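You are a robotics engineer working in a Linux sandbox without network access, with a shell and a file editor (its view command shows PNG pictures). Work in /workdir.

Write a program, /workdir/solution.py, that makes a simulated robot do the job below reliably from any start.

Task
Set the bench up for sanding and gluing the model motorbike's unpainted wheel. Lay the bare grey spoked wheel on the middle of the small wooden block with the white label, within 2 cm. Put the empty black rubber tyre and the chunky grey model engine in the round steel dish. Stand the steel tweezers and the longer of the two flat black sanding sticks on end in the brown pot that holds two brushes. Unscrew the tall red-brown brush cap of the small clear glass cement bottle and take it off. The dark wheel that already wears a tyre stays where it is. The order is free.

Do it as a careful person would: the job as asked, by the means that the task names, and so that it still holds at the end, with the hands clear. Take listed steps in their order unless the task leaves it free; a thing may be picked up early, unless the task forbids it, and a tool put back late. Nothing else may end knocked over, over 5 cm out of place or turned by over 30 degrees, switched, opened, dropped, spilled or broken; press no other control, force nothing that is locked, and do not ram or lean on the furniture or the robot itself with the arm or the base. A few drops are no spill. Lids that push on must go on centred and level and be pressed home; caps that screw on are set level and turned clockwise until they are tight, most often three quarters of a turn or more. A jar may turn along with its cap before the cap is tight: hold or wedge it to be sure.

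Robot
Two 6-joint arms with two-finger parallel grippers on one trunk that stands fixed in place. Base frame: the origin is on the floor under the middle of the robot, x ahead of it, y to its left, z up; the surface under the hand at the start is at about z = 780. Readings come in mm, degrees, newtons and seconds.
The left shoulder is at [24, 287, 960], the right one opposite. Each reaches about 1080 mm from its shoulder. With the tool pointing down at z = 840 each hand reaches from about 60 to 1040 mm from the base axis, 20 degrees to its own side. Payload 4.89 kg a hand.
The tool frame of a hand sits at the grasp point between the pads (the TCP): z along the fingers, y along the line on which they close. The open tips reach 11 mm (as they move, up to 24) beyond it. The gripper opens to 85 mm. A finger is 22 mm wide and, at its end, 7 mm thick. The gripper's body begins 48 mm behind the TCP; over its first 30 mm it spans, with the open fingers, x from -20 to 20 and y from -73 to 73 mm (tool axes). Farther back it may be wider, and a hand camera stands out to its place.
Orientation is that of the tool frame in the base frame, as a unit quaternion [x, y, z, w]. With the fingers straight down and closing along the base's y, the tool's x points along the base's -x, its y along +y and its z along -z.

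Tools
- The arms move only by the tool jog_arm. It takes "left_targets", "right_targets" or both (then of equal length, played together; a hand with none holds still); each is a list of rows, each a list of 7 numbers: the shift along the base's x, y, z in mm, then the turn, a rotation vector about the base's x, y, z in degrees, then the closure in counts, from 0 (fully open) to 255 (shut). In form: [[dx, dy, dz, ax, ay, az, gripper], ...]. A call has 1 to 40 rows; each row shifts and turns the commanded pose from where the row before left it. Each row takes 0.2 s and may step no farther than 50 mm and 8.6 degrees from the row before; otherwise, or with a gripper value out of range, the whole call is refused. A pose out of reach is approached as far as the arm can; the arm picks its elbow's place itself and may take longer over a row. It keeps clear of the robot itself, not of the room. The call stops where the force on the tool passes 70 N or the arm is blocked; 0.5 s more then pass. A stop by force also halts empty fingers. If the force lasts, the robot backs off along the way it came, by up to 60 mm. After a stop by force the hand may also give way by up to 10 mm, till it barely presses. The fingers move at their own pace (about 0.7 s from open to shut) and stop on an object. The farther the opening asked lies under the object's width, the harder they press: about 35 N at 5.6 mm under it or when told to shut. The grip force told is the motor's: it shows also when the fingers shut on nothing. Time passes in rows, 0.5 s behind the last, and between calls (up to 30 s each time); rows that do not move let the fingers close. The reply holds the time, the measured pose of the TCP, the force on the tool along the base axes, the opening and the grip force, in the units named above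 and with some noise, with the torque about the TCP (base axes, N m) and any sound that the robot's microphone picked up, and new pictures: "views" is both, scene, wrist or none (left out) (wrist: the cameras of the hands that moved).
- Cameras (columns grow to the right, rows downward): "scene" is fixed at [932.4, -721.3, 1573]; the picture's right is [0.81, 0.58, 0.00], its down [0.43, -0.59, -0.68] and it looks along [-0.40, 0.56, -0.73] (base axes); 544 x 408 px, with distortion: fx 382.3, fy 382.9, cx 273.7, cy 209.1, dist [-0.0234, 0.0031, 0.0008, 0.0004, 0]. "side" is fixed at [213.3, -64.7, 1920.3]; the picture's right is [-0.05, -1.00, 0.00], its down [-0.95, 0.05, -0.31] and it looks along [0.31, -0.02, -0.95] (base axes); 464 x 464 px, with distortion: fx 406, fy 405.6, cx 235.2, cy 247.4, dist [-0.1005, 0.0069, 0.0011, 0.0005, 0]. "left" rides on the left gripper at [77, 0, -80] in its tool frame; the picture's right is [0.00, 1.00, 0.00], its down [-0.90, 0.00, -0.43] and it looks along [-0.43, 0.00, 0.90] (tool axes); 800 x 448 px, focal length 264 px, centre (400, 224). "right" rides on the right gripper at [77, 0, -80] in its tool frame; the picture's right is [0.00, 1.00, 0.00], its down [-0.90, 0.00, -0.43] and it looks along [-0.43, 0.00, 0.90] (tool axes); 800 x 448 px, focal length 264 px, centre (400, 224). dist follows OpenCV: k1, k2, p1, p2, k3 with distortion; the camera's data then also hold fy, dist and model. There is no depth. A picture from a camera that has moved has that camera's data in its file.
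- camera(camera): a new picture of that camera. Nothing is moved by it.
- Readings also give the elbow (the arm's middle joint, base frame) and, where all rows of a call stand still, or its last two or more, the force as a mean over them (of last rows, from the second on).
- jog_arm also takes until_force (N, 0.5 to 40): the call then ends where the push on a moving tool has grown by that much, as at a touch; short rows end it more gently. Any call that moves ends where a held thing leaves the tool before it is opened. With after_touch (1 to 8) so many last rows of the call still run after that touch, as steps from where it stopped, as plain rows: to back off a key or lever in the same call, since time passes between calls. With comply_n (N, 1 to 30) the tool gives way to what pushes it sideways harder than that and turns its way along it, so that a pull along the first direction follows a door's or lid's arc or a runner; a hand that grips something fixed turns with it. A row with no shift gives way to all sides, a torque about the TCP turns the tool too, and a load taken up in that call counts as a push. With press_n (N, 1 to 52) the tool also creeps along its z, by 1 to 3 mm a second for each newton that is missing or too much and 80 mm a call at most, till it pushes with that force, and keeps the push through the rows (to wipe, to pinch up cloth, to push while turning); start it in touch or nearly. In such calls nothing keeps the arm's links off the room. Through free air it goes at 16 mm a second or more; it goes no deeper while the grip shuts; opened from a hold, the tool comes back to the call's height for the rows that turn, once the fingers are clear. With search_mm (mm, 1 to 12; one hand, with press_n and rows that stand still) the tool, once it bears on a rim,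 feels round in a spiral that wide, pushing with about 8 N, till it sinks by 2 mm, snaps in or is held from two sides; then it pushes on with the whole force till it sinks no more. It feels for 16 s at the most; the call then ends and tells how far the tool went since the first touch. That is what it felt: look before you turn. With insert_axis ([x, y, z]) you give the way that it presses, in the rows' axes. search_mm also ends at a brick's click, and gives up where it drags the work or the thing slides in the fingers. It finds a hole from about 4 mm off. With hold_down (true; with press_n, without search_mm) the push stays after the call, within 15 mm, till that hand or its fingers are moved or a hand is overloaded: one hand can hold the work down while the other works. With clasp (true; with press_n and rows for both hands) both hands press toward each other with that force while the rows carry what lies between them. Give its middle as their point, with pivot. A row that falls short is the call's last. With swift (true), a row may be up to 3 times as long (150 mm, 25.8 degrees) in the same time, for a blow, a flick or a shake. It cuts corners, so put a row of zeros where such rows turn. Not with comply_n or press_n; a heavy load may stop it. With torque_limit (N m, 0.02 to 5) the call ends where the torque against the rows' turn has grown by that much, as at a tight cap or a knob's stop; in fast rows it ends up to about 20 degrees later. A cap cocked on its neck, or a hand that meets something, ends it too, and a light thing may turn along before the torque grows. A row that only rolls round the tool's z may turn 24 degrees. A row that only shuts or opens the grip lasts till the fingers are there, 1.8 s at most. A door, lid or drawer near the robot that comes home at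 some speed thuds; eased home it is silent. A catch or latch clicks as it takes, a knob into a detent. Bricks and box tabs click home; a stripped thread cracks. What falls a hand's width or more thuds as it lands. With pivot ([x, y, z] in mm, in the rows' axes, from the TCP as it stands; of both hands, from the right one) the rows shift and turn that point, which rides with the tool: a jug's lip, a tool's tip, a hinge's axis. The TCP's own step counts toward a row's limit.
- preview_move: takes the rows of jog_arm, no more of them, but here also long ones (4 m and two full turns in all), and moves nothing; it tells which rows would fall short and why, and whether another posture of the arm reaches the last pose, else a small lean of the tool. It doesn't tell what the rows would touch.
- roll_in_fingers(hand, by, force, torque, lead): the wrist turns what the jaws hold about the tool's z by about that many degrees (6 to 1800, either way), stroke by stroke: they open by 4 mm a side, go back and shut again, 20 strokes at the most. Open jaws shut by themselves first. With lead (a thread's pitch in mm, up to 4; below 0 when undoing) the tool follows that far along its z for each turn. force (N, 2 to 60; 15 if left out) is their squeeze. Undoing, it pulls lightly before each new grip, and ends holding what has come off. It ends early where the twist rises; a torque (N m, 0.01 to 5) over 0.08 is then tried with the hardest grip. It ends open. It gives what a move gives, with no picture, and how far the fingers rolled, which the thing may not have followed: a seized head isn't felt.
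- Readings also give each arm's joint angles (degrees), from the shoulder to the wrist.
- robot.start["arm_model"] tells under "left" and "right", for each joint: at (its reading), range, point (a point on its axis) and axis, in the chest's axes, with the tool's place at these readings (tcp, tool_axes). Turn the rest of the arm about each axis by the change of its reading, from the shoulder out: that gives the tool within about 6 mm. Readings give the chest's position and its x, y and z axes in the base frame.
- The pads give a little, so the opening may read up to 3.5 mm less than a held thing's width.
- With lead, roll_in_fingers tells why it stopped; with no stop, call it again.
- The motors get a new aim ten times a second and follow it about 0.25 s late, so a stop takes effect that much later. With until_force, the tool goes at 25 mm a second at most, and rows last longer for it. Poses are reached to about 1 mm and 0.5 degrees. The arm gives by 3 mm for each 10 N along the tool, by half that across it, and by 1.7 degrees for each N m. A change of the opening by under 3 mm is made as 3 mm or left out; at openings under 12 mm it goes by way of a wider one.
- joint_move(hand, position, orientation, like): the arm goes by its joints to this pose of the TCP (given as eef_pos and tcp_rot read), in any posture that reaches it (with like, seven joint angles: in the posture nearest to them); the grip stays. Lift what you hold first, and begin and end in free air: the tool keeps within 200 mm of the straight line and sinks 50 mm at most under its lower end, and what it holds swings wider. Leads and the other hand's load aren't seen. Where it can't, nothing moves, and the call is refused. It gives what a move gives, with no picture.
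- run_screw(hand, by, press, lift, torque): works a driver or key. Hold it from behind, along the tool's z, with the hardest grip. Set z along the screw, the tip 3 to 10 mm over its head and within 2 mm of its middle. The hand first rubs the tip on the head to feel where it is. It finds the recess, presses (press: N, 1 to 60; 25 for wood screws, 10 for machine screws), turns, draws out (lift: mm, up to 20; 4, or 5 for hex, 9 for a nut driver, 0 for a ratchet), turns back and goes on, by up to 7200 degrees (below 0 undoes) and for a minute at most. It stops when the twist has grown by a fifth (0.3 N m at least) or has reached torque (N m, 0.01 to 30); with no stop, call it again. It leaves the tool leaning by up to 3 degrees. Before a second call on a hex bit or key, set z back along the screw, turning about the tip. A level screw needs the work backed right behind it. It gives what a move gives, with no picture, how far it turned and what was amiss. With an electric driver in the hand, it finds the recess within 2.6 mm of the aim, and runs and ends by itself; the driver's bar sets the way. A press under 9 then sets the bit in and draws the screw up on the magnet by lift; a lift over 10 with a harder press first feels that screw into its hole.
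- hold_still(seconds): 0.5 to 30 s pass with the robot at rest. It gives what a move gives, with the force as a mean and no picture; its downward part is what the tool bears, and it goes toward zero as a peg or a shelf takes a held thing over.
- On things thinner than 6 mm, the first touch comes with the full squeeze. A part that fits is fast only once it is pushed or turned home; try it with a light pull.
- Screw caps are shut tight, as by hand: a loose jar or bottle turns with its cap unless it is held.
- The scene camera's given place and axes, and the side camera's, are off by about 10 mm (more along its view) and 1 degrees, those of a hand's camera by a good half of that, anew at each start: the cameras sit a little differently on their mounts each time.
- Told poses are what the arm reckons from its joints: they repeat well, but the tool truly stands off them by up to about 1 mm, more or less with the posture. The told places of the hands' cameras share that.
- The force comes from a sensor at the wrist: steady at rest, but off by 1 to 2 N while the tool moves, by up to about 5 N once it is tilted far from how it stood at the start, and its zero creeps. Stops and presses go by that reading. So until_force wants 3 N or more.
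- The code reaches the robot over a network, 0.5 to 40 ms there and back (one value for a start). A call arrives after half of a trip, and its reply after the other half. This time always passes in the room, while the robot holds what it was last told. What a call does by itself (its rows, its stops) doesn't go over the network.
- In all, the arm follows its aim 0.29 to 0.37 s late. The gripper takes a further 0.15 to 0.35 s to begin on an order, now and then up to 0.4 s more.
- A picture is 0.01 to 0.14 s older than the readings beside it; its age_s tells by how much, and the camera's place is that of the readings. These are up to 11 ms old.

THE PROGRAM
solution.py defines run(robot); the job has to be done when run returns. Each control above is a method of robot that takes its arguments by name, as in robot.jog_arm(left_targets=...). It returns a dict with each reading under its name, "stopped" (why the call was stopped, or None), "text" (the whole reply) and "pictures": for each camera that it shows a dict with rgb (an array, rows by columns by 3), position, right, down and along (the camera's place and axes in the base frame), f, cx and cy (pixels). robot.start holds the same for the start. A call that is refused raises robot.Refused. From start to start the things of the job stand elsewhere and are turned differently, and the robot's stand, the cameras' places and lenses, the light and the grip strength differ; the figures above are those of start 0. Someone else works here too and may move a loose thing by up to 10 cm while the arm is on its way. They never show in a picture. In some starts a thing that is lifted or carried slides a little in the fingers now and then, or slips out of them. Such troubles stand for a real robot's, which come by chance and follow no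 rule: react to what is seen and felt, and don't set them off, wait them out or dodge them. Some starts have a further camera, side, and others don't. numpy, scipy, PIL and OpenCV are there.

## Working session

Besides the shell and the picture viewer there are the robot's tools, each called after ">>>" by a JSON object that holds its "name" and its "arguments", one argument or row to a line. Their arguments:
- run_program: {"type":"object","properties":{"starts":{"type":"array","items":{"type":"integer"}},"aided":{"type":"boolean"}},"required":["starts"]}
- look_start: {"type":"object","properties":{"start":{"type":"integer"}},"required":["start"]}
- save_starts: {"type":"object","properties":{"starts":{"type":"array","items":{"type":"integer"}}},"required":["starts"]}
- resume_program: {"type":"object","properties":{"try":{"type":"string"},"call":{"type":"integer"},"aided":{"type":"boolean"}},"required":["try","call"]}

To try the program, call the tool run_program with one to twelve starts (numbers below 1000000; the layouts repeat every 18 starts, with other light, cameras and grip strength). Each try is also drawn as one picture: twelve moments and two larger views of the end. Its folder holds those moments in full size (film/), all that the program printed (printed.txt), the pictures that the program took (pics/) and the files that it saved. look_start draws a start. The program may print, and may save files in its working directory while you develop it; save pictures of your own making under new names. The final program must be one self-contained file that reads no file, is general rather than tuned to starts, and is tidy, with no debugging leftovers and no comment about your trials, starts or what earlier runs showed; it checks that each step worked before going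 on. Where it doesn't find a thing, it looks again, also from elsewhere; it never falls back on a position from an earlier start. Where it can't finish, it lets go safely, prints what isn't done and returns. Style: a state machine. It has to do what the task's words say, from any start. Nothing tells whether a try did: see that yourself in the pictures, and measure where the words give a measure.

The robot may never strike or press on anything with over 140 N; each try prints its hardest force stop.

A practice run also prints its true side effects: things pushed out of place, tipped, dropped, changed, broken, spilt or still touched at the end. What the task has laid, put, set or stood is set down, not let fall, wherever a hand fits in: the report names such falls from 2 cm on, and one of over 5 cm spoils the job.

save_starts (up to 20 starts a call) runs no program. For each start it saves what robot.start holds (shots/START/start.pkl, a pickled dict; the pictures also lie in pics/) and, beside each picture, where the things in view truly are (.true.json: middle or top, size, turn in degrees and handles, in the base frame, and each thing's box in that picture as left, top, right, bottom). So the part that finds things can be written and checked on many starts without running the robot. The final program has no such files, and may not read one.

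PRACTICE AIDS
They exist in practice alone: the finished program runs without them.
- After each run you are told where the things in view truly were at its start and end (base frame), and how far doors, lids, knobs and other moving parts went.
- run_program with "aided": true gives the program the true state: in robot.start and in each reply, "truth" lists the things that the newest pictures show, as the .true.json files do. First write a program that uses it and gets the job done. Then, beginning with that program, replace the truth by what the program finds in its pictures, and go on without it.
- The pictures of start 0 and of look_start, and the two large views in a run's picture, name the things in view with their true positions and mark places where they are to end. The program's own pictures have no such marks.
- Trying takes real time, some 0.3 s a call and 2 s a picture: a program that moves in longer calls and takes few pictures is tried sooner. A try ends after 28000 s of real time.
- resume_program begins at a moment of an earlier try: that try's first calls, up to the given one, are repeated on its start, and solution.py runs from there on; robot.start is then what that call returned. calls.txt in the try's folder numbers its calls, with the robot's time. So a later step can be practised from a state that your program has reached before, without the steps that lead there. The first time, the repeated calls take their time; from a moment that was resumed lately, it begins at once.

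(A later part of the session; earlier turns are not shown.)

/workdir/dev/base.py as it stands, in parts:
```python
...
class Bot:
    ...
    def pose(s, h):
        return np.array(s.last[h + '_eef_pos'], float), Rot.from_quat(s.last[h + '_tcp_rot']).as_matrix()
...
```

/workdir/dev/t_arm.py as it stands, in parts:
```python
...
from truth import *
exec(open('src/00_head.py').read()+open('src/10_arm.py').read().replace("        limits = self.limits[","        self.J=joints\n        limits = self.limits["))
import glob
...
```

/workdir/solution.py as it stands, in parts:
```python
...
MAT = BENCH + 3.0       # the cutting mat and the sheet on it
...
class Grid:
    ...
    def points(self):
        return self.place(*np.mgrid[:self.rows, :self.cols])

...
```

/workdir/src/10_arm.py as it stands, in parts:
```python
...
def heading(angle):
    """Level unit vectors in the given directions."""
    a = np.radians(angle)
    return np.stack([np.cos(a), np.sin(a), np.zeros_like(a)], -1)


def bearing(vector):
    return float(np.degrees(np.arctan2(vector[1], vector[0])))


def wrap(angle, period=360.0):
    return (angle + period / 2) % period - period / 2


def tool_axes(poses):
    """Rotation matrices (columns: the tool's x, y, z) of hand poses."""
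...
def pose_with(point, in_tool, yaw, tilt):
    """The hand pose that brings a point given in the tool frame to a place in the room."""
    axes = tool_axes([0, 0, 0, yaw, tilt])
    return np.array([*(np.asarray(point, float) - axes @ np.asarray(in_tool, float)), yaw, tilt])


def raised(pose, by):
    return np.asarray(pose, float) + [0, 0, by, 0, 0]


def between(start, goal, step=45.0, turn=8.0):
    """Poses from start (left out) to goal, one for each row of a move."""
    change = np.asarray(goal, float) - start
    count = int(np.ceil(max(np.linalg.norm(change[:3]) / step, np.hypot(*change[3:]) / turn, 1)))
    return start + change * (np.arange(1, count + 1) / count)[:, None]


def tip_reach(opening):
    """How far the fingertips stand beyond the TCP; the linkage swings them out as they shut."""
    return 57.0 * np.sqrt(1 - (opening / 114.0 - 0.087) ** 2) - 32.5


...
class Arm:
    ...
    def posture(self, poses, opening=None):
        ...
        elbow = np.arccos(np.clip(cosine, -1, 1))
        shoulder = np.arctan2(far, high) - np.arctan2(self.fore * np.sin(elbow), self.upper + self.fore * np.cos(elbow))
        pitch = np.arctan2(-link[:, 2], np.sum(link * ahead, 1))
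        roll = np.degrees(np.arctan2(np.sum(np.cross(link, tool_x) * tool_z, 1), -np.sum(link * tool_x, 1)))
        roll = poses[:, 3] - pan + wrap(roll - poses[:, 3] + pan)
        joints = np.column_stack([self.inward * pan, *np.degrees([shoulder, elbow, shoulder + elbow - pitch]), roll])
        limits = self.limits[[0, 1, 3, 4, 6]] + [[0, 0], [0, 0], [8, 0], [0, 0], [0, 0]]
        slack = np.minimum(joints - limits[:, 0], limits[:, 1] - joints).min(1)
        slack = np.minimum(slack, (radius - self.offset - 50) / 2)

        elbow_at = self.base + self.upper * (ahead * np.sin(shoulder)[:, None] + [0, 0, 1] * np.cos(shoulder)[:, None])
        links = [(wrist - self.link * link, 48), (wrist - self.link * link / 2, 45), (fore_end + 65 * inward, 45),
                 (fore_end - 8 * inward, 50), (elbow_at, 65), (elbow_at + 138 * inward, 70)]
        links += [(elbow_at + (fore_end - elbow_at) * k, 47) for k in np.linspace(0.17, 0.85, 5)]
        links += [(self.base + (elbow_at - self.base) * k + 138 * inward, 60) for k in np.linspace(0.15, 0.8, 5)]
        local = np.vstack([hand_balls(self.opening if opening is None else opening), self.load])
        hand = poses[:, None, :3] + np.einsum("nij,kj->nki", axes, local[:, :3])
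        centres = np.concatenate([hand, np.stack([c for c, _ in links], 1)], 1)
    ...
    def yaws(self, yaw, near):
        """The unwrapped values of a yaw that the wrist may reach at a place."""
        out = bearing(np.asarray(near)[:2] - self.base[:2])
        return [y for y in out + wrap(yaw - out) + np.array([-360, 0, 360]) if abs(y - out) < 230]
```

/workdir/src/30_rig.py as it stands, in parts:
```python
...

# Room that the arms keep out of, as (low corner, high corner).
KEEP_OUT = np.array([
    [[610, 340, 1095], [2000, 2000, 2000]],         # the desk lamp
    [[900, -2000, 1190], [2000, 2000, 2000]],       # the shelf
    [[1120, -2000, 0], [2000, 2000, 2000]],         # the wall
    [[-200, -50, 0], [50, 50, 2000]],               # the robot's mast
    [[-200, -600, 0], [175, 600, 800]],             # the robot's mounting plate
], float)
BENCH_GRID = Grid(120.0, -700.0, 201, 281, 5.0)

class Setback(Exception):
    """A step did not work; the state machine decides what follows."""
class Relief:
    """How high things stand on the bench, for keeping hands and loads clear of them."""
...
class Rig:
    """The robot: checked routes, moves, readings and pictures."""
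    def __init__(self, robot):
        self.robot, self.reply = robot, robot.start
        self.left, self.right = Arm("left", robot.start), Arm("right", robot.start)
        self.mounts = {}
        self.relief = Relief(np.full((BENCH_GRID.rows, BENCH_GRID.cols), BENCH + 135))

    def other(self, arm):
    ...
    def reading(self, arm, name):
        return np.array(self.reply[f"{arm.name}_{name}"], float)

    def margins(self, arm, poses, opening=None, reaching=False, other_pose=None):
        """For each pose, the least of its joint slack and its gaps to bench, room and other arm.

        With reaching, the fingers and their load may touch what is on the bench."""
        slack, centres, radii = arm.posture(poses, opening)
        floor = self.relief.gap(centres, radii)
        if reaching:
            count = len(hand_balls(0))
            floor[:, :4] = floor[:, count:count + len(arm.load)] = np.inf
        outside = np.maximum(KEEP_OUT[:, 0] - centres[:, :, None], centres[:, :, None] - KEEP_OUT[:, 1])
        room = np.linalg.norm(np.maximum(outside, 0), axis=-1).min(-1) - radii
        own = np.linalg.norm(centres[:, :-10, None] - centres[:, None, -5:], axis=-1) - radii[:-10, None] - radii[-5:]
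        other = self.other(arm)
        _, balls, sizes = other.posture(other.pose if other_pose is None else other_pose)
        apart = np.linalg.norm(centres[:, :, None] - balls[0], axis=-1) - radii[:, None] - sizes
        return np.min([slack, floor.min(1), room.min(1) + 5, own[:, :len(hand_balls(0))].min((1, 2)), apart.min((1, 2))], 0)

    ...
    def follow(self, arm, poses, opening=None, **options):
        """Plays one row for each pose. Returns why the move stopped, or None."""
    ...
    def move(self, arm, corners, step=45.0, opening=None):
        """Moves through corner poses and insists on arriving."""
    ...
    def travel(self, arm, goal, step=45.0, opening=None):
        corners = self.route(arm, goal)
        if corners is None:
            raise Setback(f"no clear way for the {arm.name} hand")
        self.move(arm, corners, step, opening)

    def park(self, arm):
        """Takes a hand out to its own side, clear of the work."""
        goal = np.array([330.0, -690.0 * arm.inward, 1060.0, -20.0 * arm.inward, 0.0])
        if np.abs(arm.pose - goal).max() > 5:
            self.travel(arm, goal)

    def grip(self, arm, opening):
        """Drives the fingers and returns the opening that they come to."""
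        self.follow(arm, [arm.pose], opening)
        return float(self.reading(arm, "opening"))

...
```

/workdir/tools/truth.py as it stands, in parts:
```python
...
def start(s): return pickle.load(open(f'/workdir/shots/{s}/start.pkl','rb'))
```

View /workdir/view/a.png

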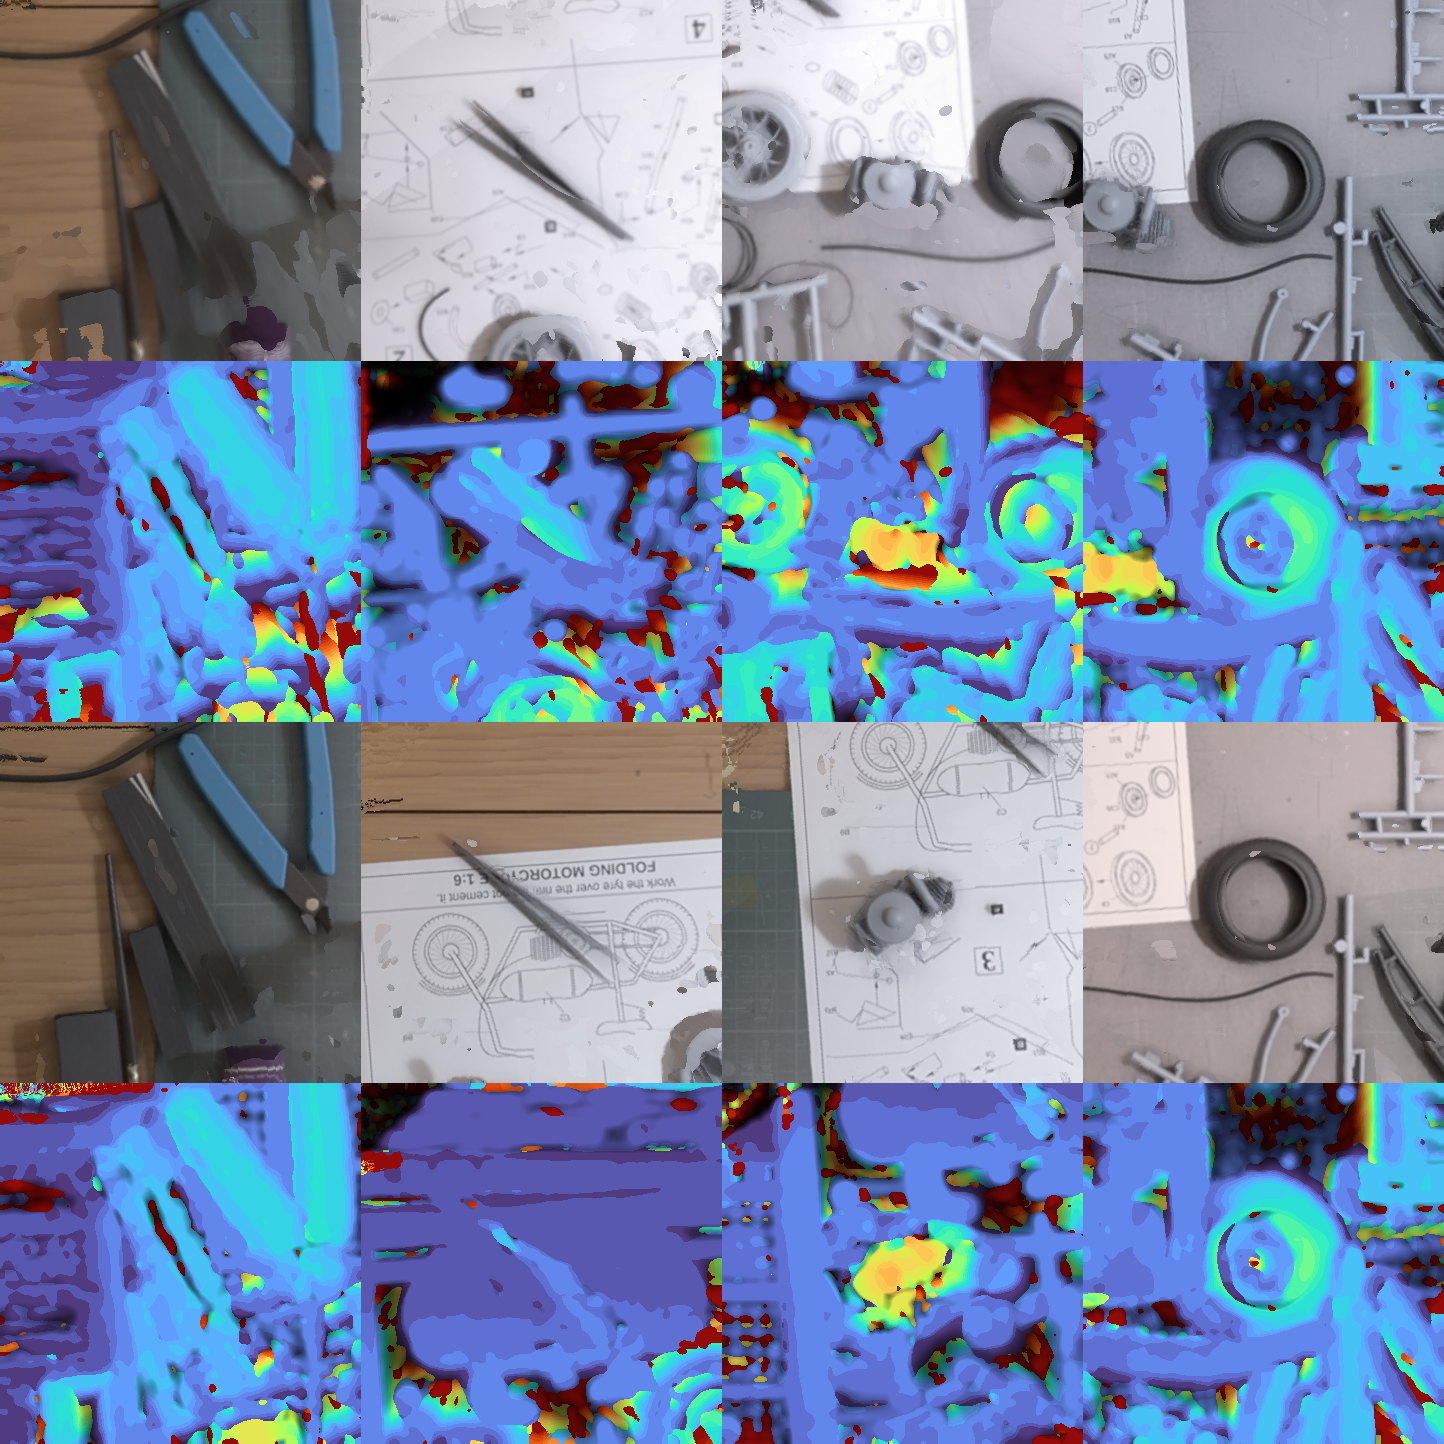

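```bash
cd /workdir; python3 - <<'E'
s=open('src/10_arm.py').read()
s=s.replace("""        slack = np.minimum(slack, (radius - self.offset - 50) / 2)
""","""        bend = np.degrees(np.arccos(np.abs(np.sum(tool_z * across, 1))))
        slack = np.min([slack, (radius - self.offset - 50) / 2, bend - 15], 0)
""")
open('src/10_arm.py','w').write(s)
s=open('src/30_rig.py').read()
s=s.replace('''    def grip(self, arm, opening):''','''    def feel(self, arm, goal, force=4.0):
        """Creeps towards a pose until something resists. Returns the distance left, or None if nothing did."""
        why = self.follow(arm, [*between(arm.pose, goal, 4.0), goal], until_force=force)
        if why and "as was asked" not in why:
            raise Setback(f"the {arm.name} hand was stopped: {why}")
        return float(np.linalg.norm(arm.pose[:3] - goal[:3])) if why else None

    def grip(self, arm, opening):''')
open('src/30_rig.py','w').write(s)
E
cat > dev/e3.py <<'E'

def pad_point(width, tilt, depth):
    x, z = np.meshgrid(np.linspace(-11, 11, 45), tip_reach(width) - np.linspace(0, 37, 75))
    height = -x * np.sin(np.radians(tilt)) - z * np.cos(np.radians(tilt))
    height -= height.min()
    low = height <= depth
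    return np.array([x[low].mean(), 0.0, z[low].mean()]), height[low].mean()

def run(robot):
    rig = Rig(robot); L, R = rig.left, rig.right
    T = {t['name']: t for t in robot.start['truth']}
    def tell(tag, arm, *names, cam='side'):
        r = robot.camera(camera=cam); t = {t['name']: t for t in r['truth']}
        print(tag, arm.pose.round(1), 'open', rig.reading(arm, 'opening'), 'F', rig.reading(arm, 'wrist_force'), [(n, [t[n].get(k) for k in ('centre', 'yaw', 'tilt', 'foot_top_z')]) for n in names if n in t])
        return t
    H = np.full((BENCH_GRID.rows, BENCH_GRID.cols), MAT)
    P = BENCH_GRID.points(); bot = np.array(T['glass cement bottle']['centre'][:2])
    for xy, r, z in ((T['brush pot']['centre'][:2], 45, 910), (T['dish']['top'][:2], 55, 822), (bot + [-254, -197], 35, 830), (bot + [-199, -81], 50, 820), (bot, 21, 840)):
        H[np.linalg.norm(P - xy, axis=-1) < r] = z
    rig.relief = Relief(H)
    rig.park(R)
    def top(arm, name, xy, yaw, width, depth, base, dest, dz, dyaw):
        pt, h = pad_point(width, 0, depth)
        g = pose_with([*xy, base + 2 + h], pt, yaw, 0)
        rig.travel(arm, raised(g, 50), opening=width + 16); print('feel', rig.feel(arm, g, 6))
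        print(name, 'width', rig.grip(arm, width - 10), rig.reading(arm, 'grip_force'))
        rig.move(arm, [raised(g, 60)], 20); tell('lifted', arm, name, cam=arm.name)
        p = np.array([*dest, g[2] - base + dz, dyaw, 0]); rig.travel(arm, raised(p, 70), 30); tell('over', arm, name, cam=arm.name)
        rig.move(arm, [raised(p, 30)]); print('feel', rig.feel(arm, raised(p, -15), 4), 'surface', arm.pose[2] - g[2] + base)
        rig.grip(arm, rig.reading(arm, 'opening') + 8); rig.move(arm, [raised(p, 30), raised(p, 90)], 20); tell('put', arm, name, 'steel parts dish', cam=arm.name)
    c = lambda n: np.array(T[n]['centre'][:2]); dish = np.array(T['dish']['top'][:2])
    top(L, 'grey spoked wheel', c('grey spoked wheel'), 0, 56, 12, MAT, c('wooden display base'), 797.5, 0)
    top(L, 'black rubber tyre', c('black rubber tyre'), 0, 62, 11, MAT, dish + [12, 0], 790, 0)
    top(L, 'grey model engine', c('grey model engine'), wrap(T['grey model engine']['yaw'], 180), 38, 22, MAT, dish - [13, 0], 795, -90)
    rig.travel(L, np.array([*(dish + [40, 0]), 900, 0, 0])); tell('dish', L, 'grey model engine', 'black rubber tyre', cam='left')
    rig.park(L)
    pot = c('brush pot'); br = np.mean([c('green paint brush'), c('white paint brush')], 0) - pot; lean = bearing(br)
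    for name, length, width, depth, inset, side in (('steel tweezers', 105, 4, 6, 15, 1), ('broad sanding stick', 135, 22, 3.5, 20, -1)):
        arm = R; axis = T[name]['yaw'] + (180 if 'stick' in name else 0); base = T[name]['foot_top_z'][0] + (1 if 'tw' in name else 0)
        end = c(name) - heading(axis)[:2] * (length / 2 - inset)
        best = None
        for sigma, alpha, far in itertools.product((-1, 1), (30, 20, 40), (0, 1)):
            for yaw in arm.yaws(axis + (180 if sigma < 0 else 0), end):
                pt, h = pad_point(width, sigma * alpha, depth)
                g = pose_with([*end, base + 0.7 + h], pt, yaw, sigma * alpha)
                foot = tool_axes(g).T @ (np.array([*(end + heading(axis)[:2] * (length - inset)), base + 2]) - g[:3])
                out = lean + 90 * side
                hand_side = out + 180 * far
                for y1 in arm.yaws(hand_side + (180 if sigma < 0 else 0), pot):
                    lam = 10 * np.sign(-np.cos(np.radians(y1 - out)))
                    p = pose_with([*(pot + heading(out)[:2] * 18), 791], foot, y1, lam - sigma * (90 - alpha))
                    m = min(rig.margins(arm, [g], width + 10, True)[0] + 10, rig.margins(arm, [raised(p, 90), raised(p, 30)], width, True).min(), 20) - abs(alpha - 30) / 5 - 3 * far - 3 * (sigma > 0)
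                    if best is None or m > best[0]: best = (m, g, p, foot, pt)
        m, g, p, foot, pt = best; print(name, 'plan', m, g.round(), p.round())
        rig.travel(arm, raised(g, 50), opening=width + 12); tell('hover', arm, name, cam=arm.name)
        rig.move(arm, [raised(g, 12)]); print('feel', rig.feel(arm, raised(g, -5), 4), arm.pose[2] - g[2])
        rig.move(arm, [raised(arm.pose, 0.7 + tip_reach(width) - tip_reach(width + 12))], 2)
        print(name, 'width', rig.grip(arm, 0), rig.reading(arm, 'grip_force'), rig.reading(arm, 'wrist_force'))
        rig.move(arm, [raised(g, 60)], 20); tell('lifted', arm, name, cam=arm.name)
        arm.load = np.array([[*(pt + (foot - pt) * k), 8] for k in np.linspace(0.2, 1, 5)])
        rig.travel(arm, raised(p, 135), 30); tell('over', arm, name, cam=arm.name)
        rig.move(arm, [raised(p, 90)]); print('feel', rig.feel(arm, raised(p, -15), 3), 'floor', arm.pose[2] - p[2] + 791); tell('in', arm, name, cam=arm.name)
        rig.grip(arm, width + 10); arm.load = np.zeros((0, 4))
        back = arm.pose + np.r_[-tool_axes(arm.pose)[:, 2] * 50, 0, 0]
        rig.move(arm, [back, raised(back, 80)], 15); tell('put', arm, name, 'green paint brush', 'white paint brush', cam=arm.name)
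    rig.travel(R, np.array([*(pot + [40, 0]), 990, 0, 0]), opening=85); tell('pot', R, 'steel tweezers', 'broad sanding stick', cam='right')
    rig.park(R)
E
cat src/*.py dev/e3.py > solution.py
```

```text
(no output)
```

>>> {"name": "run_program", "arguments": {
  "starts": [0],
  "aided": true
}}

```text
start 0: the program crashed; ended at 24 s after 13 calls; force stops 0; side effects: none; picture: runs/005_start0/film.png
truly, at the start (base frame, mm): grey spoked wheel middle [750.0, 96.0, 791.0], turned -97.0 degrees; wooden display base middle [403.0, 269.0, 789.0], turned 118.0 degrees; black rubber tyre middle [887.0, 172.0, 790.0]; dish top [504.0, 10.0, 794.0], turned -150.0 degrees; grey model engine middle [880.0, -68.0, 796.0], turned 93.0 degrees; steel tweezers middle [646.0, 59.0, 785.0], turned 85.0 degrees; brush pot middle [369.0, -353.0, 822.0], turned 3.0 degrees; broad sanding stick middle [902.0, -250.0, 785.0], turned -154.0 degrees; glass cement bottle middle [929.0, -138.0, 806.0], turned -94.0 degrees; green paint brush middle [385.0, -341.0, 848.0], turned 94.0 degrees; steel parts dish middle [504.0, 10.0, 801.0], turned -150.0 degrees; white paint brush middle [386.0, -363.0, 848.0], turned 93.0 degrees; tweezer leg middle [652.0, 51.0, 785.0], turned to -0.0 degrees (shut 0.0, open 6.0); timer dial middle [675.0, -335.0, 828.0], turned to 0.0 degrees (shut 0.0, open 355.0); kitchen timer middle [675.0, -335.0, 797.0], turned -90.0 degrees; black computer mouse middle [730.0, -219.0, 801.0], turned -87.0 degrees
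truly, at the end (base frame, mm): grey spoked wheel middle [403.0, 269.0, 803.0], turned -97.0 degrees; wooden display base middle [403.0, 269.0, 789.0], turned 118.0 degrees; black rubber tyre middle [887.0, 172.0, 790.0]; dish top [504.0, 10.0, 794.0], turned -150.0 degrees; grey model engine middle [880.0, -68.0, 796.0], turned 93.0 degrees; steel tweezers middle [646.0, 59.0, 785.0], turned 85.0 degrees; brush pot middle [369.0, -353.0, 822.0], turned 3.0 degrees; broad sanding stick middle [902.0, -250.0, 785.0], turned -154.0 degrees; glass cement bottle middle [929.0, -138.0, 806.0], turned -94.0 degrees; steel parts dish middle [504.0, 10.0, 801.0], turned -150.0 degrees; tweezer leg middle [652.0, 51.0, 785.0], turned to -0.0 degrees (shut 0.0, open 6.0); white paint brush middle [386.0, -363.0, 848.0], turned 93.0 degrees; green paint brush middle [385.0, -341.0, 848.0], turned 94.0 degrees; narrow sprue middle [798.0, 257.0, 787.0], turned -90.0 degrees; wooden stirrer middle [657.0, 605.0, 781.0], turned -88.0 degrees; instruction sheet middle [757.0, 25.0, 783.0], its own corners [[602.0, 118.0, 780.0], [617.0, -89.0, 780.0], [911.0, -68.0, 783.0], [896.0, 139.0, 784.0]], 100% lying open
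truly, parts that move: tweezer leg turns from 0 (shut) to 6 (open) degrees: -0 at the start, -0 to -0 on the way, -0 at the end; timer dial turns from 0 (shut) to 355 (open) degrees: 0 at the start, 0 to 0 on the way, 0 at the end; lamp head turns from -25 (shut) to 45 (open) degrees: 0 at the start, 0 to 0 on the way, 0 at the end
feel None
grey spoked wheel width 55.9 29.2
lifted [750.   96.  864.6   0.    0. ] open 55.9 F [-0.3  0.2 -0.2] [('grey spoked wheel', [[750.0, 96.0, 851.0], -97.0, 0, [843.0, 858.0]])]
over [403.  269.  889.1   0.    0. ] open 55.9 F [-0.3  0.9 -0.6] [('grey spoked wheel', [[404.0, 269.0, 875.0], -97.0, 0, [868.0, 883.0]])]
feel 13.570746133767612 surface 796.0644812148187
put [403.  269.  909.1   0.    0. ] open 64.8 F [-0.8  0.8 -0.4] [('grey spoked wheel', [[403.0, 269.0, 803.0], -97.0, 0, [796.0, 811.0]]), ('steel parts dish', [[504.0, 10.0, 801.0], -150.0, 0, [780.0, 822.0]])]
Traceback (most recent call last):
  File "solution.py", line 501, in run
    top(L, 'black rubber tyre', c('black rubber tyre'), 0, 62, 11, MAT, dish + [12, 0], 790, 0)
    ~~~^^^^^^^^^^^^^^^^^^^^^^^^^^^^^^^^^^^^^^^^^^^^^^^^^^^^^^^^^^^^^^^^^^^^^^^^^^^^^^^^^^^^^^^^
  File "solution.py", line 493, in top
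    rig.travel(arm, raised(g, 50), opening=width + 16); print('feel', rig.feel(arm, g, 6))
    ~~~~~~~~~~^^^^^^^^^^^^^^^^^^^^^^^^^^^^^^^^^^^^^^^^
  File "solution.py", line 439, in travel
    raise Setback(f"no clear way for the {arm.name} hand")
<run_path>.Setback: no clear way for the left hand
```

```bash
cd /workdir; python3 - <<'E'
s=open('src/30_rig.py').read()
s=s.replace("""# Room that the arms keep out of, as (low corner, high corner).
KEEP_OUT = np.array([
    [[610, 340, 1095], [2000, 2000, 2000]],         # the desk lamp
    [[900, -2000, 1190], [2000, 2000, 2000]],       # the shelf
    [[1120, -2000, 0], [2000, 2000, 2000]],         # the wall
    [[-200, -50, 0], [50, 50, 2000]],               # the robot's mast
    [[-200, -600, 0], [175, 600, 800]],             # the robot's mounting plate
], float)
""","""# Room that the arms keep out of, as boxes (low corner, high corner).
FIXTURES = np.array([
    [[900, -2000, 1190], [2000, 2000, 2000]],       # the shelf
    [[1120, -2000, 0], [2000, 2000, 2000]],         # the wall
    [[-200, -50, 0], [50, 50, 2000]],               # the robot's mast
    [[-200, -600, 0], [175, 600, 800]],             # the robot's mounting plate
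], float)
LAMP_CORNER = np.array([690.0, 420.0, 1175.0])      # until it is seen, the lamp may hang anywhere beyond this
LAMP_RADIUS = 85.0
""")
s=s.replace("""        self.mounts = {}
""","""        self.mounts = {}
        self.lamp = LAMP_CORNER
""")
s=s.replace("""        outside = np.maximum(KEEP_OUT[:, 0] - centres[:, :, None], centres[:, :, None] - KEEP_OUT[:, 1])
        room = np.linalg.norm(np.maximum(outside, 0), axis=-1).min(-1) - radii
""","""        outside = np.maximum(FIXTURES[:, 0] - centres[:, :, None], centres[:, :, None] - FIXTURES[:, 1])
        room = np.minimum(np.linalg.norm(np.maximum(outside, 0), axis=-1).min(-1),
                          np.linalg.norm(np.maximum(self.lamp - centres, 0), axis=-1) - LAMP_RADIUS) - radii
""")
open('src/30_rig.py','w').write(s)
s=open('dev/e3.py').read()
s=s.replace("    rig.relief = Relief(H)\n","    rig.relief = Relief(H); rig.lamp = np.array([*(bot + [-89, 606]), 1173])\n")
s=s.replace("    top(L, 'grey spoked wheel'","    0 and top(L, 'grey spoked wheel'").replace("top(L, 'grey model engine', c(","rig.park(L); top(R, 'grey model engine', c(").replace("    rig.travel(L, np.array([*(dish","    rig.park(R); rig.travel(L, np.array([*(dish")
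open('dev/e3.py','w').write(s)
E
cat src/*.py dev/e3.py > solution.py
```

```text
(no output)
```

>>> {"name": "run_program", "arguments": {
  "starts": [0],
  "aided": true
}}

```text
start 0: the program ran to its end; ended at 128 s after 65 calls; force stops 0; side effects: tyre is still touched; picture: runs/006_start0/film.png
truly, at the start (base frame, mm): grey spoked wheel middle [750.0, 96.0, 791.0], turned -97.0 degrees; wooden display base middle [403.0, 269.0, 789.0], turned 118.0 degrees; black rubber tyre middle [887.0, 172.0, 790.0]; dish top [504.0, 10.0, 794.0], turned -150.0 degrees; grey model engine middle [880.0, -68.0, 796.0], turned 93.0 degrees; steel tweezers middle [646.0, 59.0, 785.0], turned 85.0 degrees; brush pot middle [369.0, -353.0, 822.0], turned 3.0 degrees; broad sanding stick middle [902.0, -250.0, 785.0], turned -154.0 degrees; glass cement bottle middle [929.0, -138.0, 806.0], turned -94.0 degrees; green paint brush middle [385.0, -341.0, 848.0], turned 94.0 degrees; steel parts dish middle [504.0, 10.0, 801.0], turned -150.0 degrees; white paint brush middle [386.0, -363.0, 848.0], turned 93.0 degrees; tweezer leg middle [652.0, 51.0, 785.0], turned to -0.0 degrees (shut 0.0, open 6.0); timer dial middle [675.0, -335.0, 828.0], turned to 0.0 degrees (shut 0.0, open 355.0); kitchen timer middle [675.0, -335.0, 797.0], turned -90.0 degrees; black computer mouse middle [730.0, -219.0, 801.0], turned -87.0 degrees
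truly, at the end (base frame, mm): grey spoked wheel middle [750.0, 96.0, 791.0], turned -97.0 degrees; wooden display base middle [403.0, 269.0, 789.0], turned 118.0 degrees; black rubber tyre middle [331.0, 690.0, 1042.0]; dish top [502.0, 10.0, 794.0], turned -149.0 degrees; grey model engine middle [489.0, 13.0, 807.0], turned 98.0 degrees; steel tweezers middle [366.0, -328.0, 839.0], turned -86.0 degrees; brush pot middle [369.0, -353.0, 822.0], turned 4.0 degrees; broad sanding stick middle [372.0, -382.0, 855.0], turned -89.0 degrees; glass cement bottle middle [929.0, -138.0, 806.0], turned -94.0 degrees; white paint brush middle [386.0, -361.0, 847.0], turned 90.0 degrees; green paint brush middle [385.0, -342.0, 847.0], turned 98.0 degrees; tweezer leg middle [371.0, -326.0, 847.0], turned to -0.0 degrees (shut 0.0, open 6.0); wooden stirrer middle [657.0, 605.0, 781.0], turned -88.0 degrees
truly, parts that move: tweezer leg turns from 0 (shut) to 6 (open) degrees: -0 at the start, -0 to 3.5 on the way, -0 at the end; timer dial turns from 0 (shut) to 355 (open) degrees: 0 at the start, 0 to 0 on the way, 0 at the end; lamp head turns from -25 (shut) to 45 (open) degrees: 0 at the start, 0 to 0 on the way, 0 at the end; left mouse button turns from 0 (shut) to 2 (open) degrees: -0 at the start, -0 to -0 on the way, -0 at the end; right mouse button turns from 0 (shut) to 2 (open) degrees: -0 at the start, -0 to -0 on the way, -0 at the end; scroll wheel turns from 0 (shut) to 360 (open) degrees: 0 at the start, 0 to 0 on the way, 0 at the end; nipper handle turns from 0 (shut) to 18 (open) degrees: -0 at the start, -0 to -0 on the way, -0 at the end
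 ('black rubber tyre', [[545.0, 9.0, 882.0], None, None, None])]
steel tweezers plan 20.0 [642.  17. 807. -95. -30.] [ 365. -294.  880.  -87.   70.]
hover [642.3  16.6 857.4 -95.  -30. ] open 15.5 F [-1.5  0.  -0.2] [('steel tweezers', [[646.0, 59.0, 785.0], 85.0, 1, [779.0, 790.0]])]
feel 4.244666850810402 -0.8510631150387553
steel tweezers width 3.7 34.8 [-2.   0.2  0.6]
lifted [642.3  16.6 867.4 -95.  -30. ] open 3.7 F [-1.7  0.1 -0.8] [('steel tweezers', [[643.0, 60.0, 845.0], 83.0, 3, [839.0, 851.0]])]
over [ 365.4 -293.6 1015.2  -86.5   70. ] open 3.7 F [ 2.7 -2.7 -3.2] [('steel tweezers', [[363.0, -324.0, 977.0], -85.0, 99, [925.0, 1030.0]])]
feel 16.49043202136369 floor 792.4742035433587
in [ 365.1 -294.3  881.7  -86.6   70. ] open 3.7 F [ 2.8 -2.9 -3.2] [('steel tweezers', [[364.0, -326.0, 844.0], -81.0, 100, [792.0, 897.0]])]
put [ 362.3 -247.4  978.8  -86.6   70. ] open 14.4 F [ 2.5 -2.5 -3.4] [('steel tweezers', [[366.0, -328.0, 839.0], -86.0, 103, [787.0, 891.0]]), ('green paint brush', [[385.0, -342.0, 847.0], 98.0, 39, [788.0, 907.0]]), ('white paint brush', [[386.0, -361.0, 847.0], 90.0, 39, [788.0, 907.0]])]
broad sanding stick plan 17.0 [ 856. -273.  810. -154.  -30.] [ 370. -367.  913.  -87.   50.]
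hover [ 855.7 -272.6  860.1 -154.   -30. ] open 34.4 F [-0.2  0.5 -1.8] [('broad sanding stick', [[902.0, -250.0, 785.0], -154.0, 0, [783.0, 787.0]])]
feel 2.8566534834645836 -2.339607442733154
broad sanding stick width 21.5 35.2 [-0.2  0.6 -1.7]
lifted [ 855.7 -272.6  870.1 -154.   -30. ] open 21.5 F [ 0.1  0.7 -2. ] [('broad sanding stick', [[903.0, -250.0, 847.0], -156.0, 1, [844.0, 849.0]])]
over [ 369.8 -366.9 1047.5  -86.5   50. ] open 21.5 F [ 2.5 -1.6 -2.1] [('broad sanding stick', [[372.0, -380.0, 991.0], -97.0, 80, [924.0, 1058.0]])]
feel 13.284433251820055 floor 789.2615912266396
in [ 369.8 -366.1  910.8  -86.3   50.1] open 21.5 F [ 2.3 -2.1  0.2] [('broad sanding stick', [[372.0, -380.0, 855.0], -96.0, 80, [788.0, 922.0]])]
put [ 367.3 -327.8 1022.9  -86.3   50.1] open 32.6 F [ 2.2 -1.8 -2.4] [('broad sanding stick', [[372.0, -382.0, 855.0], -89.0, 78, [788.0, 921.0]]), ('green paint brush', [[385.0, -342.0, 847.0], 98.0, 39, [788.0, 907.0]]), ('white paint brush', [[386.0, -361.0, 847.0], 90.0, 39, [788.0, 907.0]])]
pot [ 409. -353.  990.    0.    0.] open 85.1 F [-0.1 -0.1  0.2] [('steel tweezers', [[366.0, -328.0, 839.0], -86.0, 103, [787.0, 891.0]]), ('broad sanding stick', [[372.0, -382.0, 855.0], -89.0, 78, [788.0, 921.0]])]
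```

```bash
cd /workdir; head -13 runs/006_start0/printed.txt | cut -c1-250; ls runs/006_start0/pics | grep png | tr '\n' ' '; python3 - <<'E'
import cv2,glob,numpy as np
fs=sorted(glob.glob('runs/006_start0/pics/*.png'))[4:]
ims=[cv2.imread(f)[40:448,200:600] for f in fs]
while len(ims)%4: ims.append(ims[0]*0)
sel=[ims[i] for i in (0,2,3,5,8,9,10,11,13,14,15,17)]
im=np.vstack([np.hstack(sel[i:i+4]) for i in range(0,12,4)])
cv2.imwrite('view/a.png',(255*(im/255.)**0.7).astype(np.uint8))
E
```

```text
feel None
black rubber tyre width 53.6 7.0
lifted [887.  172.  863.2   0.    0. ] open 52.2 F [ 0.   0.7 -0.5] [('black rubber tyre', [[887.0, 171.0, 845.0], None, None, None])]
over [516.   10.  880.2   0.    0. ] open 52.2 F [-0.1  0.6 -0.2] [('black rubber tyre', [[516.0, 10.0, 862.0], None, None, None])]
feel 24.01149477063113 surface 798.9962889030793
put [516.   10.  900.2   0.    0. ] open 60.3 F [ 0.   0.6 -0.7] [('black rubber tyre', [[515.0, 10.0, 882.0], None, None, None]), ('steel parts dish', [[505.0, 9.0, 801.0], -149.0, 0, [780.0, 822.0]])]
feel None
grey model engine width 29.2 1.6
lifted [880.  -68.  867.7 -87.    0. ] open 29.2 F [-0.2  0.  -0.5] [('grey model engine', [[882.0, -65.0, 856.0], 100.0, 1, [843.0, 870.0]])]
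over [491.   10.  889.7 -90.    0. ] open 29.2 F [ 0.  -0.2 -0.1] [('grey model engine', [[492.0, 13.0, 879.0], 97.0, 1, [865.0, 892.0]])]
feel 12.454736253311838 surface 792.2564454528856
put [491.   10.  909.7 -90.    0. ] open 36.6 F [-0.2 -0.4 -0.3] [('grey model engine', [[489.0, 13.0, 807.0], 98.0, 0, [794.0, 820.0]]), ('steel parts dish', [[502.0, 10.0, 801.0], -149.0, 0, [780.0, 822.0]])]
dish [544.  10. 900.   0.   0.] open 60.3 F [-0.3  0.7 -0.2] [('grey model engine', [[489.0, 13.0, 807.0], 98.0, 0, [794.0, 820.0]]), ('black rubber tyre', [[545.0, 9.0, 882.0], None, None, None])]
000_left.png 000_right.png 000_scene.png 000_side.png 008_left.png 011_left.png 017_left.png 025_right.png 028_right.png 034_right.png 038_left.png 042_right.png 050_right.png 053_right.png 057_right.png 060_right.png 063_right.png 070_right.png 073_right.png 077_right.png 080_right.png 083_right.png 
```

View /workdir/view/a.png

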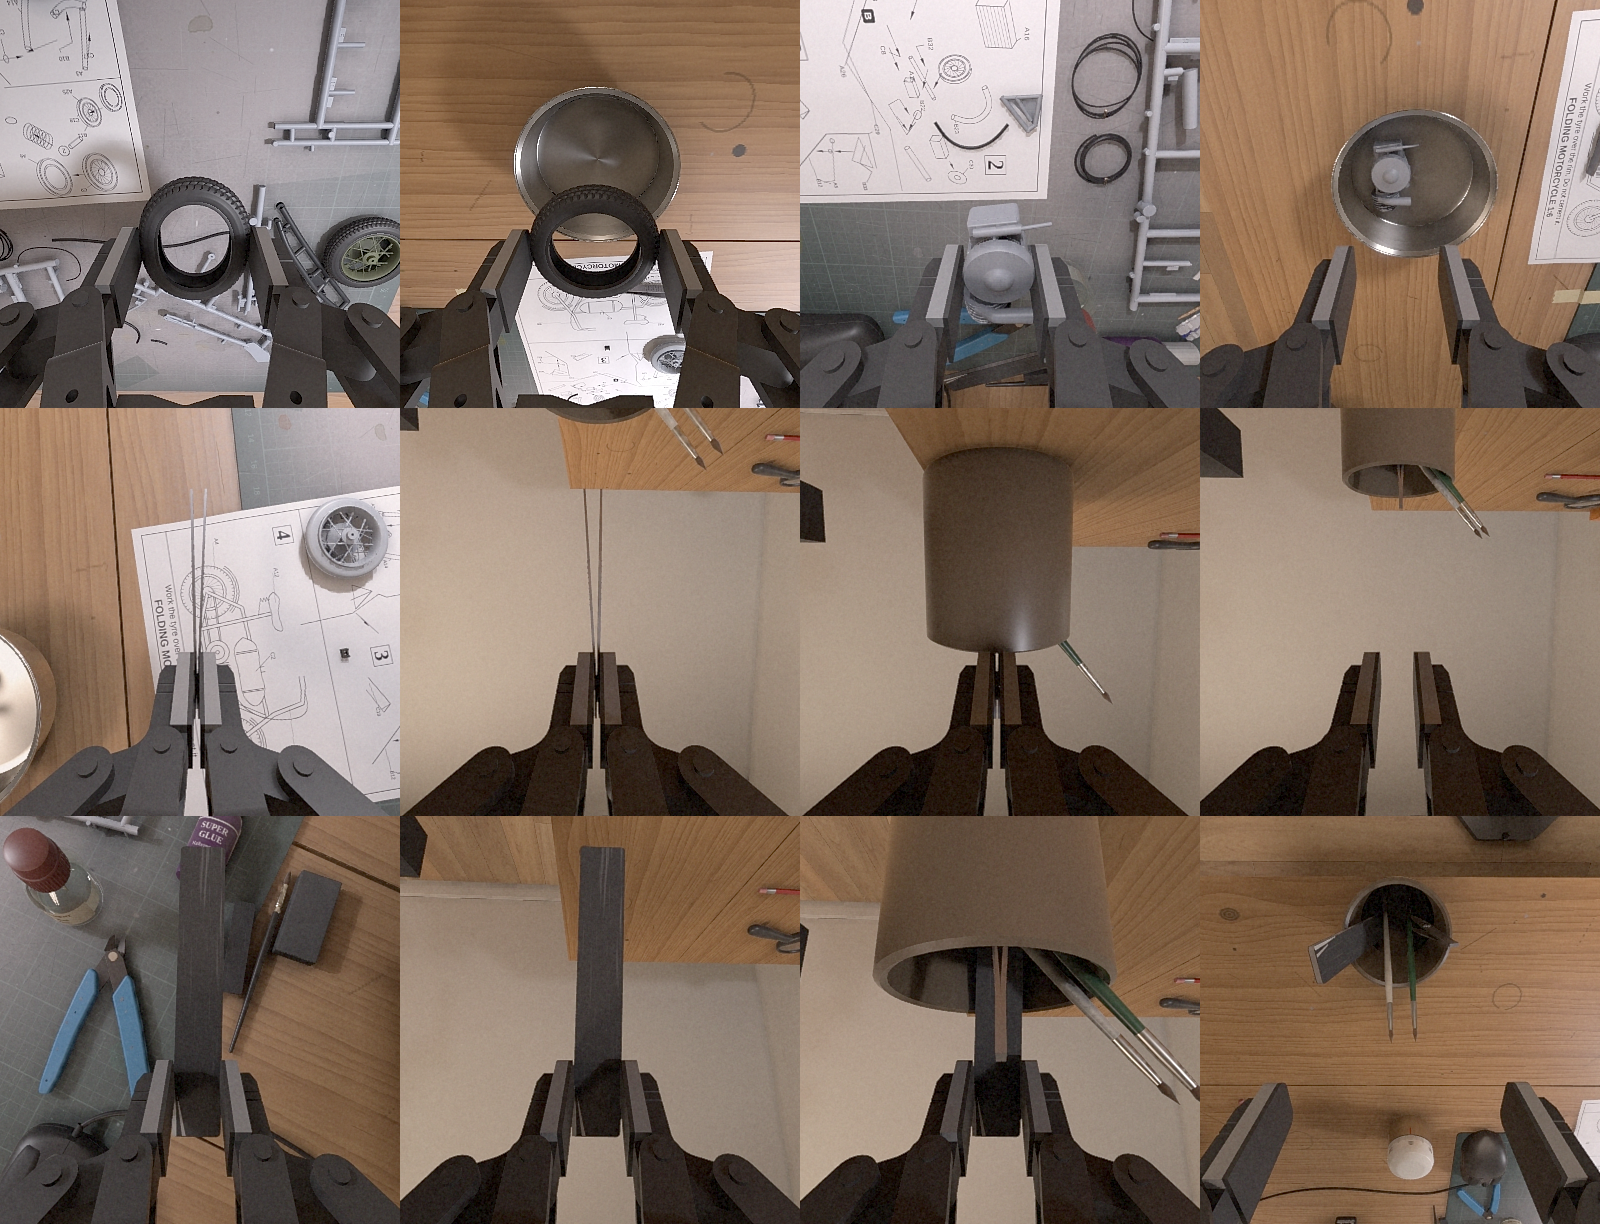

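```bash
cd /workdir; python3 - <<'E'
s=open('src/30_rig.py').read()
s=s.replace("""        return np.min([slack, floor""","""        if reaching:
            apart[:, :4, :4] = np.inf
        return np.min([slack, floor""")
open('src/30_rig.py','w').write(s)
s=open('dev/e3.py').read()
s=s[:s.index("    def top(")].replace(", (bot, 21, 840)","")+'''    c = lambda n: np.array(T[n]['centre'][:2]); dish = np.array(T['dish']['top'][:2])
    name = 'black rubber tyre'; arm = L
    g = pose_with([*(c(name) + [-25, 0]), MAT + 1], [0, 0, tip_reach(10)], -90, 0)
    rig.travel(arm, raised(g, 50), opening=26); print('feel', rig.feel(arm, g, 5))
    print(name, 'width', rig.grip(arm, 3), rig.reading(arm, 'grip_force'))
    rig.move(arm, [raised(g, 60)], 20); tell('lifted', arm, name, cam=arm.name)
    p = np.array([*(dish + [-25 + 14, 0]), g[2] - MAT + 794, -90, 0]); rig.travel(arm, raised(p, 70), 30); tell('over', arm, name, cam=arm.name)
    rig.move(arm, [raised(p, 30)]); print('feel', rig.feel(arm, raised(p, -5), 4), 'surface', arm.pose[2] - g[2] + MAT)
    rig.grip(arm, 24); rig.move(arm, [raised(p, 30), raised(p, 90)], 20); tell('put', arm, name, 'steel parts dish', cam=arm.name)
    name = 'grey model engine'
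    g = pose_with([*c(name), MAT + 10], [0, 0, tip_reach(30)], wrap(T[name]['yaw'], 180), 0)
    rig.travel(arm, raised(g, 50), opening=55); print('feel', rig.feel(arm, g, 5))
    print(name, 'width', rig.grip(arm, 20), rig.reading(arm, 'grip_force'))
    rig.move(arm, [raised(g, 60)], 20); tell('lifted', arm, name, cam=arm.name)
    p = np.array([*(dish + [-19, 0]), g[2] - MAT + 794, -90, 0]); rig.travel(arm, raised(p, 70), 30)
    rig.move(arm, [raised(p, 35)]); print('feel', rig.feel(arm, raised(p, -3), 4), 'surface', arm.pose[2] - g[2] + MAT)
    rig.grip(arm, 36); rig.move(arm, [raised(p, 30), raised(p, 90)], 20); tell('put', arm, name, 'black rubber tyre', 'steel parts dish', cam=arm.name)
    rig.park(L)
    best = None
    for a in range(-130, -9, 10):
        for y in L.yaws(a + 180, bot):
            hold = pose_with([*bot, MAT + 17.5], [0, 0, tip_reach(42) - 10], y, -60)
            L.opening = 42; mh = rig.margins(L, [hold], 60, True)[0]
            if mh < 3: continue
            ys = np.arange(-60, 171, 10.)
            tp = np.array([pose_with([*bot, MAT + 46], [0, 0, tip_reach(27) - 4], b, 35) for b in ys])
            m = rig.margins(R, tp, 36, True, hold)
            print(a, y, round(mh), m.round().astype(int).tolist())
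            for i in range(len(ys) - 7):
                sc = min(m[i:i + 8].min(), mh + 5)
                if best is None or sc > best[0]: best = (sc, hold, tp[i:i + 8])
    L.opening = 85
    sc, hold, tp = best; print(sc, hold, tp[0], tp[-1])
    back = lambda p, d: p + np.r_[-tool_axes(p)[:, 2] * d, 0, 0]
    rig.travel(L, back(hold, 70), opening=64); tell('pre', L, 'glass cement bottle', cam='left')
    print('feel', rig.feel(L, hold, 6)); print(rig.grip(L, 30), rig.reading(L, 'grip_force'))
    rig.travel(R, raised(tp[0], 45), opening=42); print('feel', rig.feel(R, tp[0], 6))
    t = tell('both', R, 'glass cement bottle', cam='right'); print(t.keys()); tell('', R, cam='scene')
    for k in range(14):
        w = rig.grip(R, 15)
        out = [w, rig.reading(R, 'wrist_force'), rig.reading(R, 'torque')]
        why = rig.follow(R, [*between(tp[0], tp[0])][:0] + [pose_with([*bot, MAT + 46 + (b - tp[0][3]) / 360 * 2.5], [0, 0, tip_reach(27) - 4], b, 35) for b in np.linspace(tp[0][3], tp[-1][3], 11)[1:]])
        out += [why, rig.reading(R, 'wrist_force'), rig.reading(R, 'torque'), rig.reading(L, 'torque')]
        top = R.pose.copy(); left = rig.feel(R, raised(top, 8), 5)
        print(k, *out, 'left', left)
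        if left is None: break
        rig.move(R, [top]); rig.grip(R, 36)
        rig.follow(R, [pose_with([*bot, MAT + 46], [0, 0, tip_reach(27) - 4], b, 35) for b in np.linspace(tp[-1][3], tp[0][3], 11)[1:]])
    t = tell('free', R, 'glass cement bottle', cam='right'); print(t.keys())
    print('feel', rig.feel(R, raised(R.pose, 55), 5)); t = tell('up', R, 'glass cement bottle', cam='right'); tell('', L, cam='left'); print({k: v for k, v in t.items() if 'cap' in k or 'bottle' in k})
    rig.move(R, [raised(R.pose, 30) + [-80, -60, 0, 0, 0]], 20)
    rig.grip(L, 60); rig.move(L, [back(hold, 60), raised(back(hold, 60), 80)], 20); rig.park(L)
    spot = bot + [-130, 150]
    cands = [pose_with([*spot, MAT + 13.5], [0, 0, tip_reach(27) - 4], y, -55) for y in range(-170, 171, 10)]
    m = rig.margins(R, cands, 27, True); print(m.round()); p = cands[int(np.argmax(np.minimum(m, 10) - [abs(q[3] - R.pose[3]) / 100 for q in cands]))]
    rig.travel(R, raised(p, 40), 30); print('feel', rig.feel(R, raised(p, -5), 3.5), R.pose[2] - p[2]); tell('down', R, cam='right')
    rig.grip(R, 38); rig.move(R, [raised(p, 40), raised(p, 90)], 15); t = tell('laid', R, cam='right'); print({k: v for k, v in t.items() if 'cap' in k or 'bottle' in k})
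    rig.park(R); t = tell('end', R, cam='side'); print({k: v for k, v in t.items() if 'cap' in k or 'bottle' in k})
'''
open('dev/e4.py','w').write(s)
E
cat src/*.py dev/e4.py > solution.py
```

```text
(no output)
```

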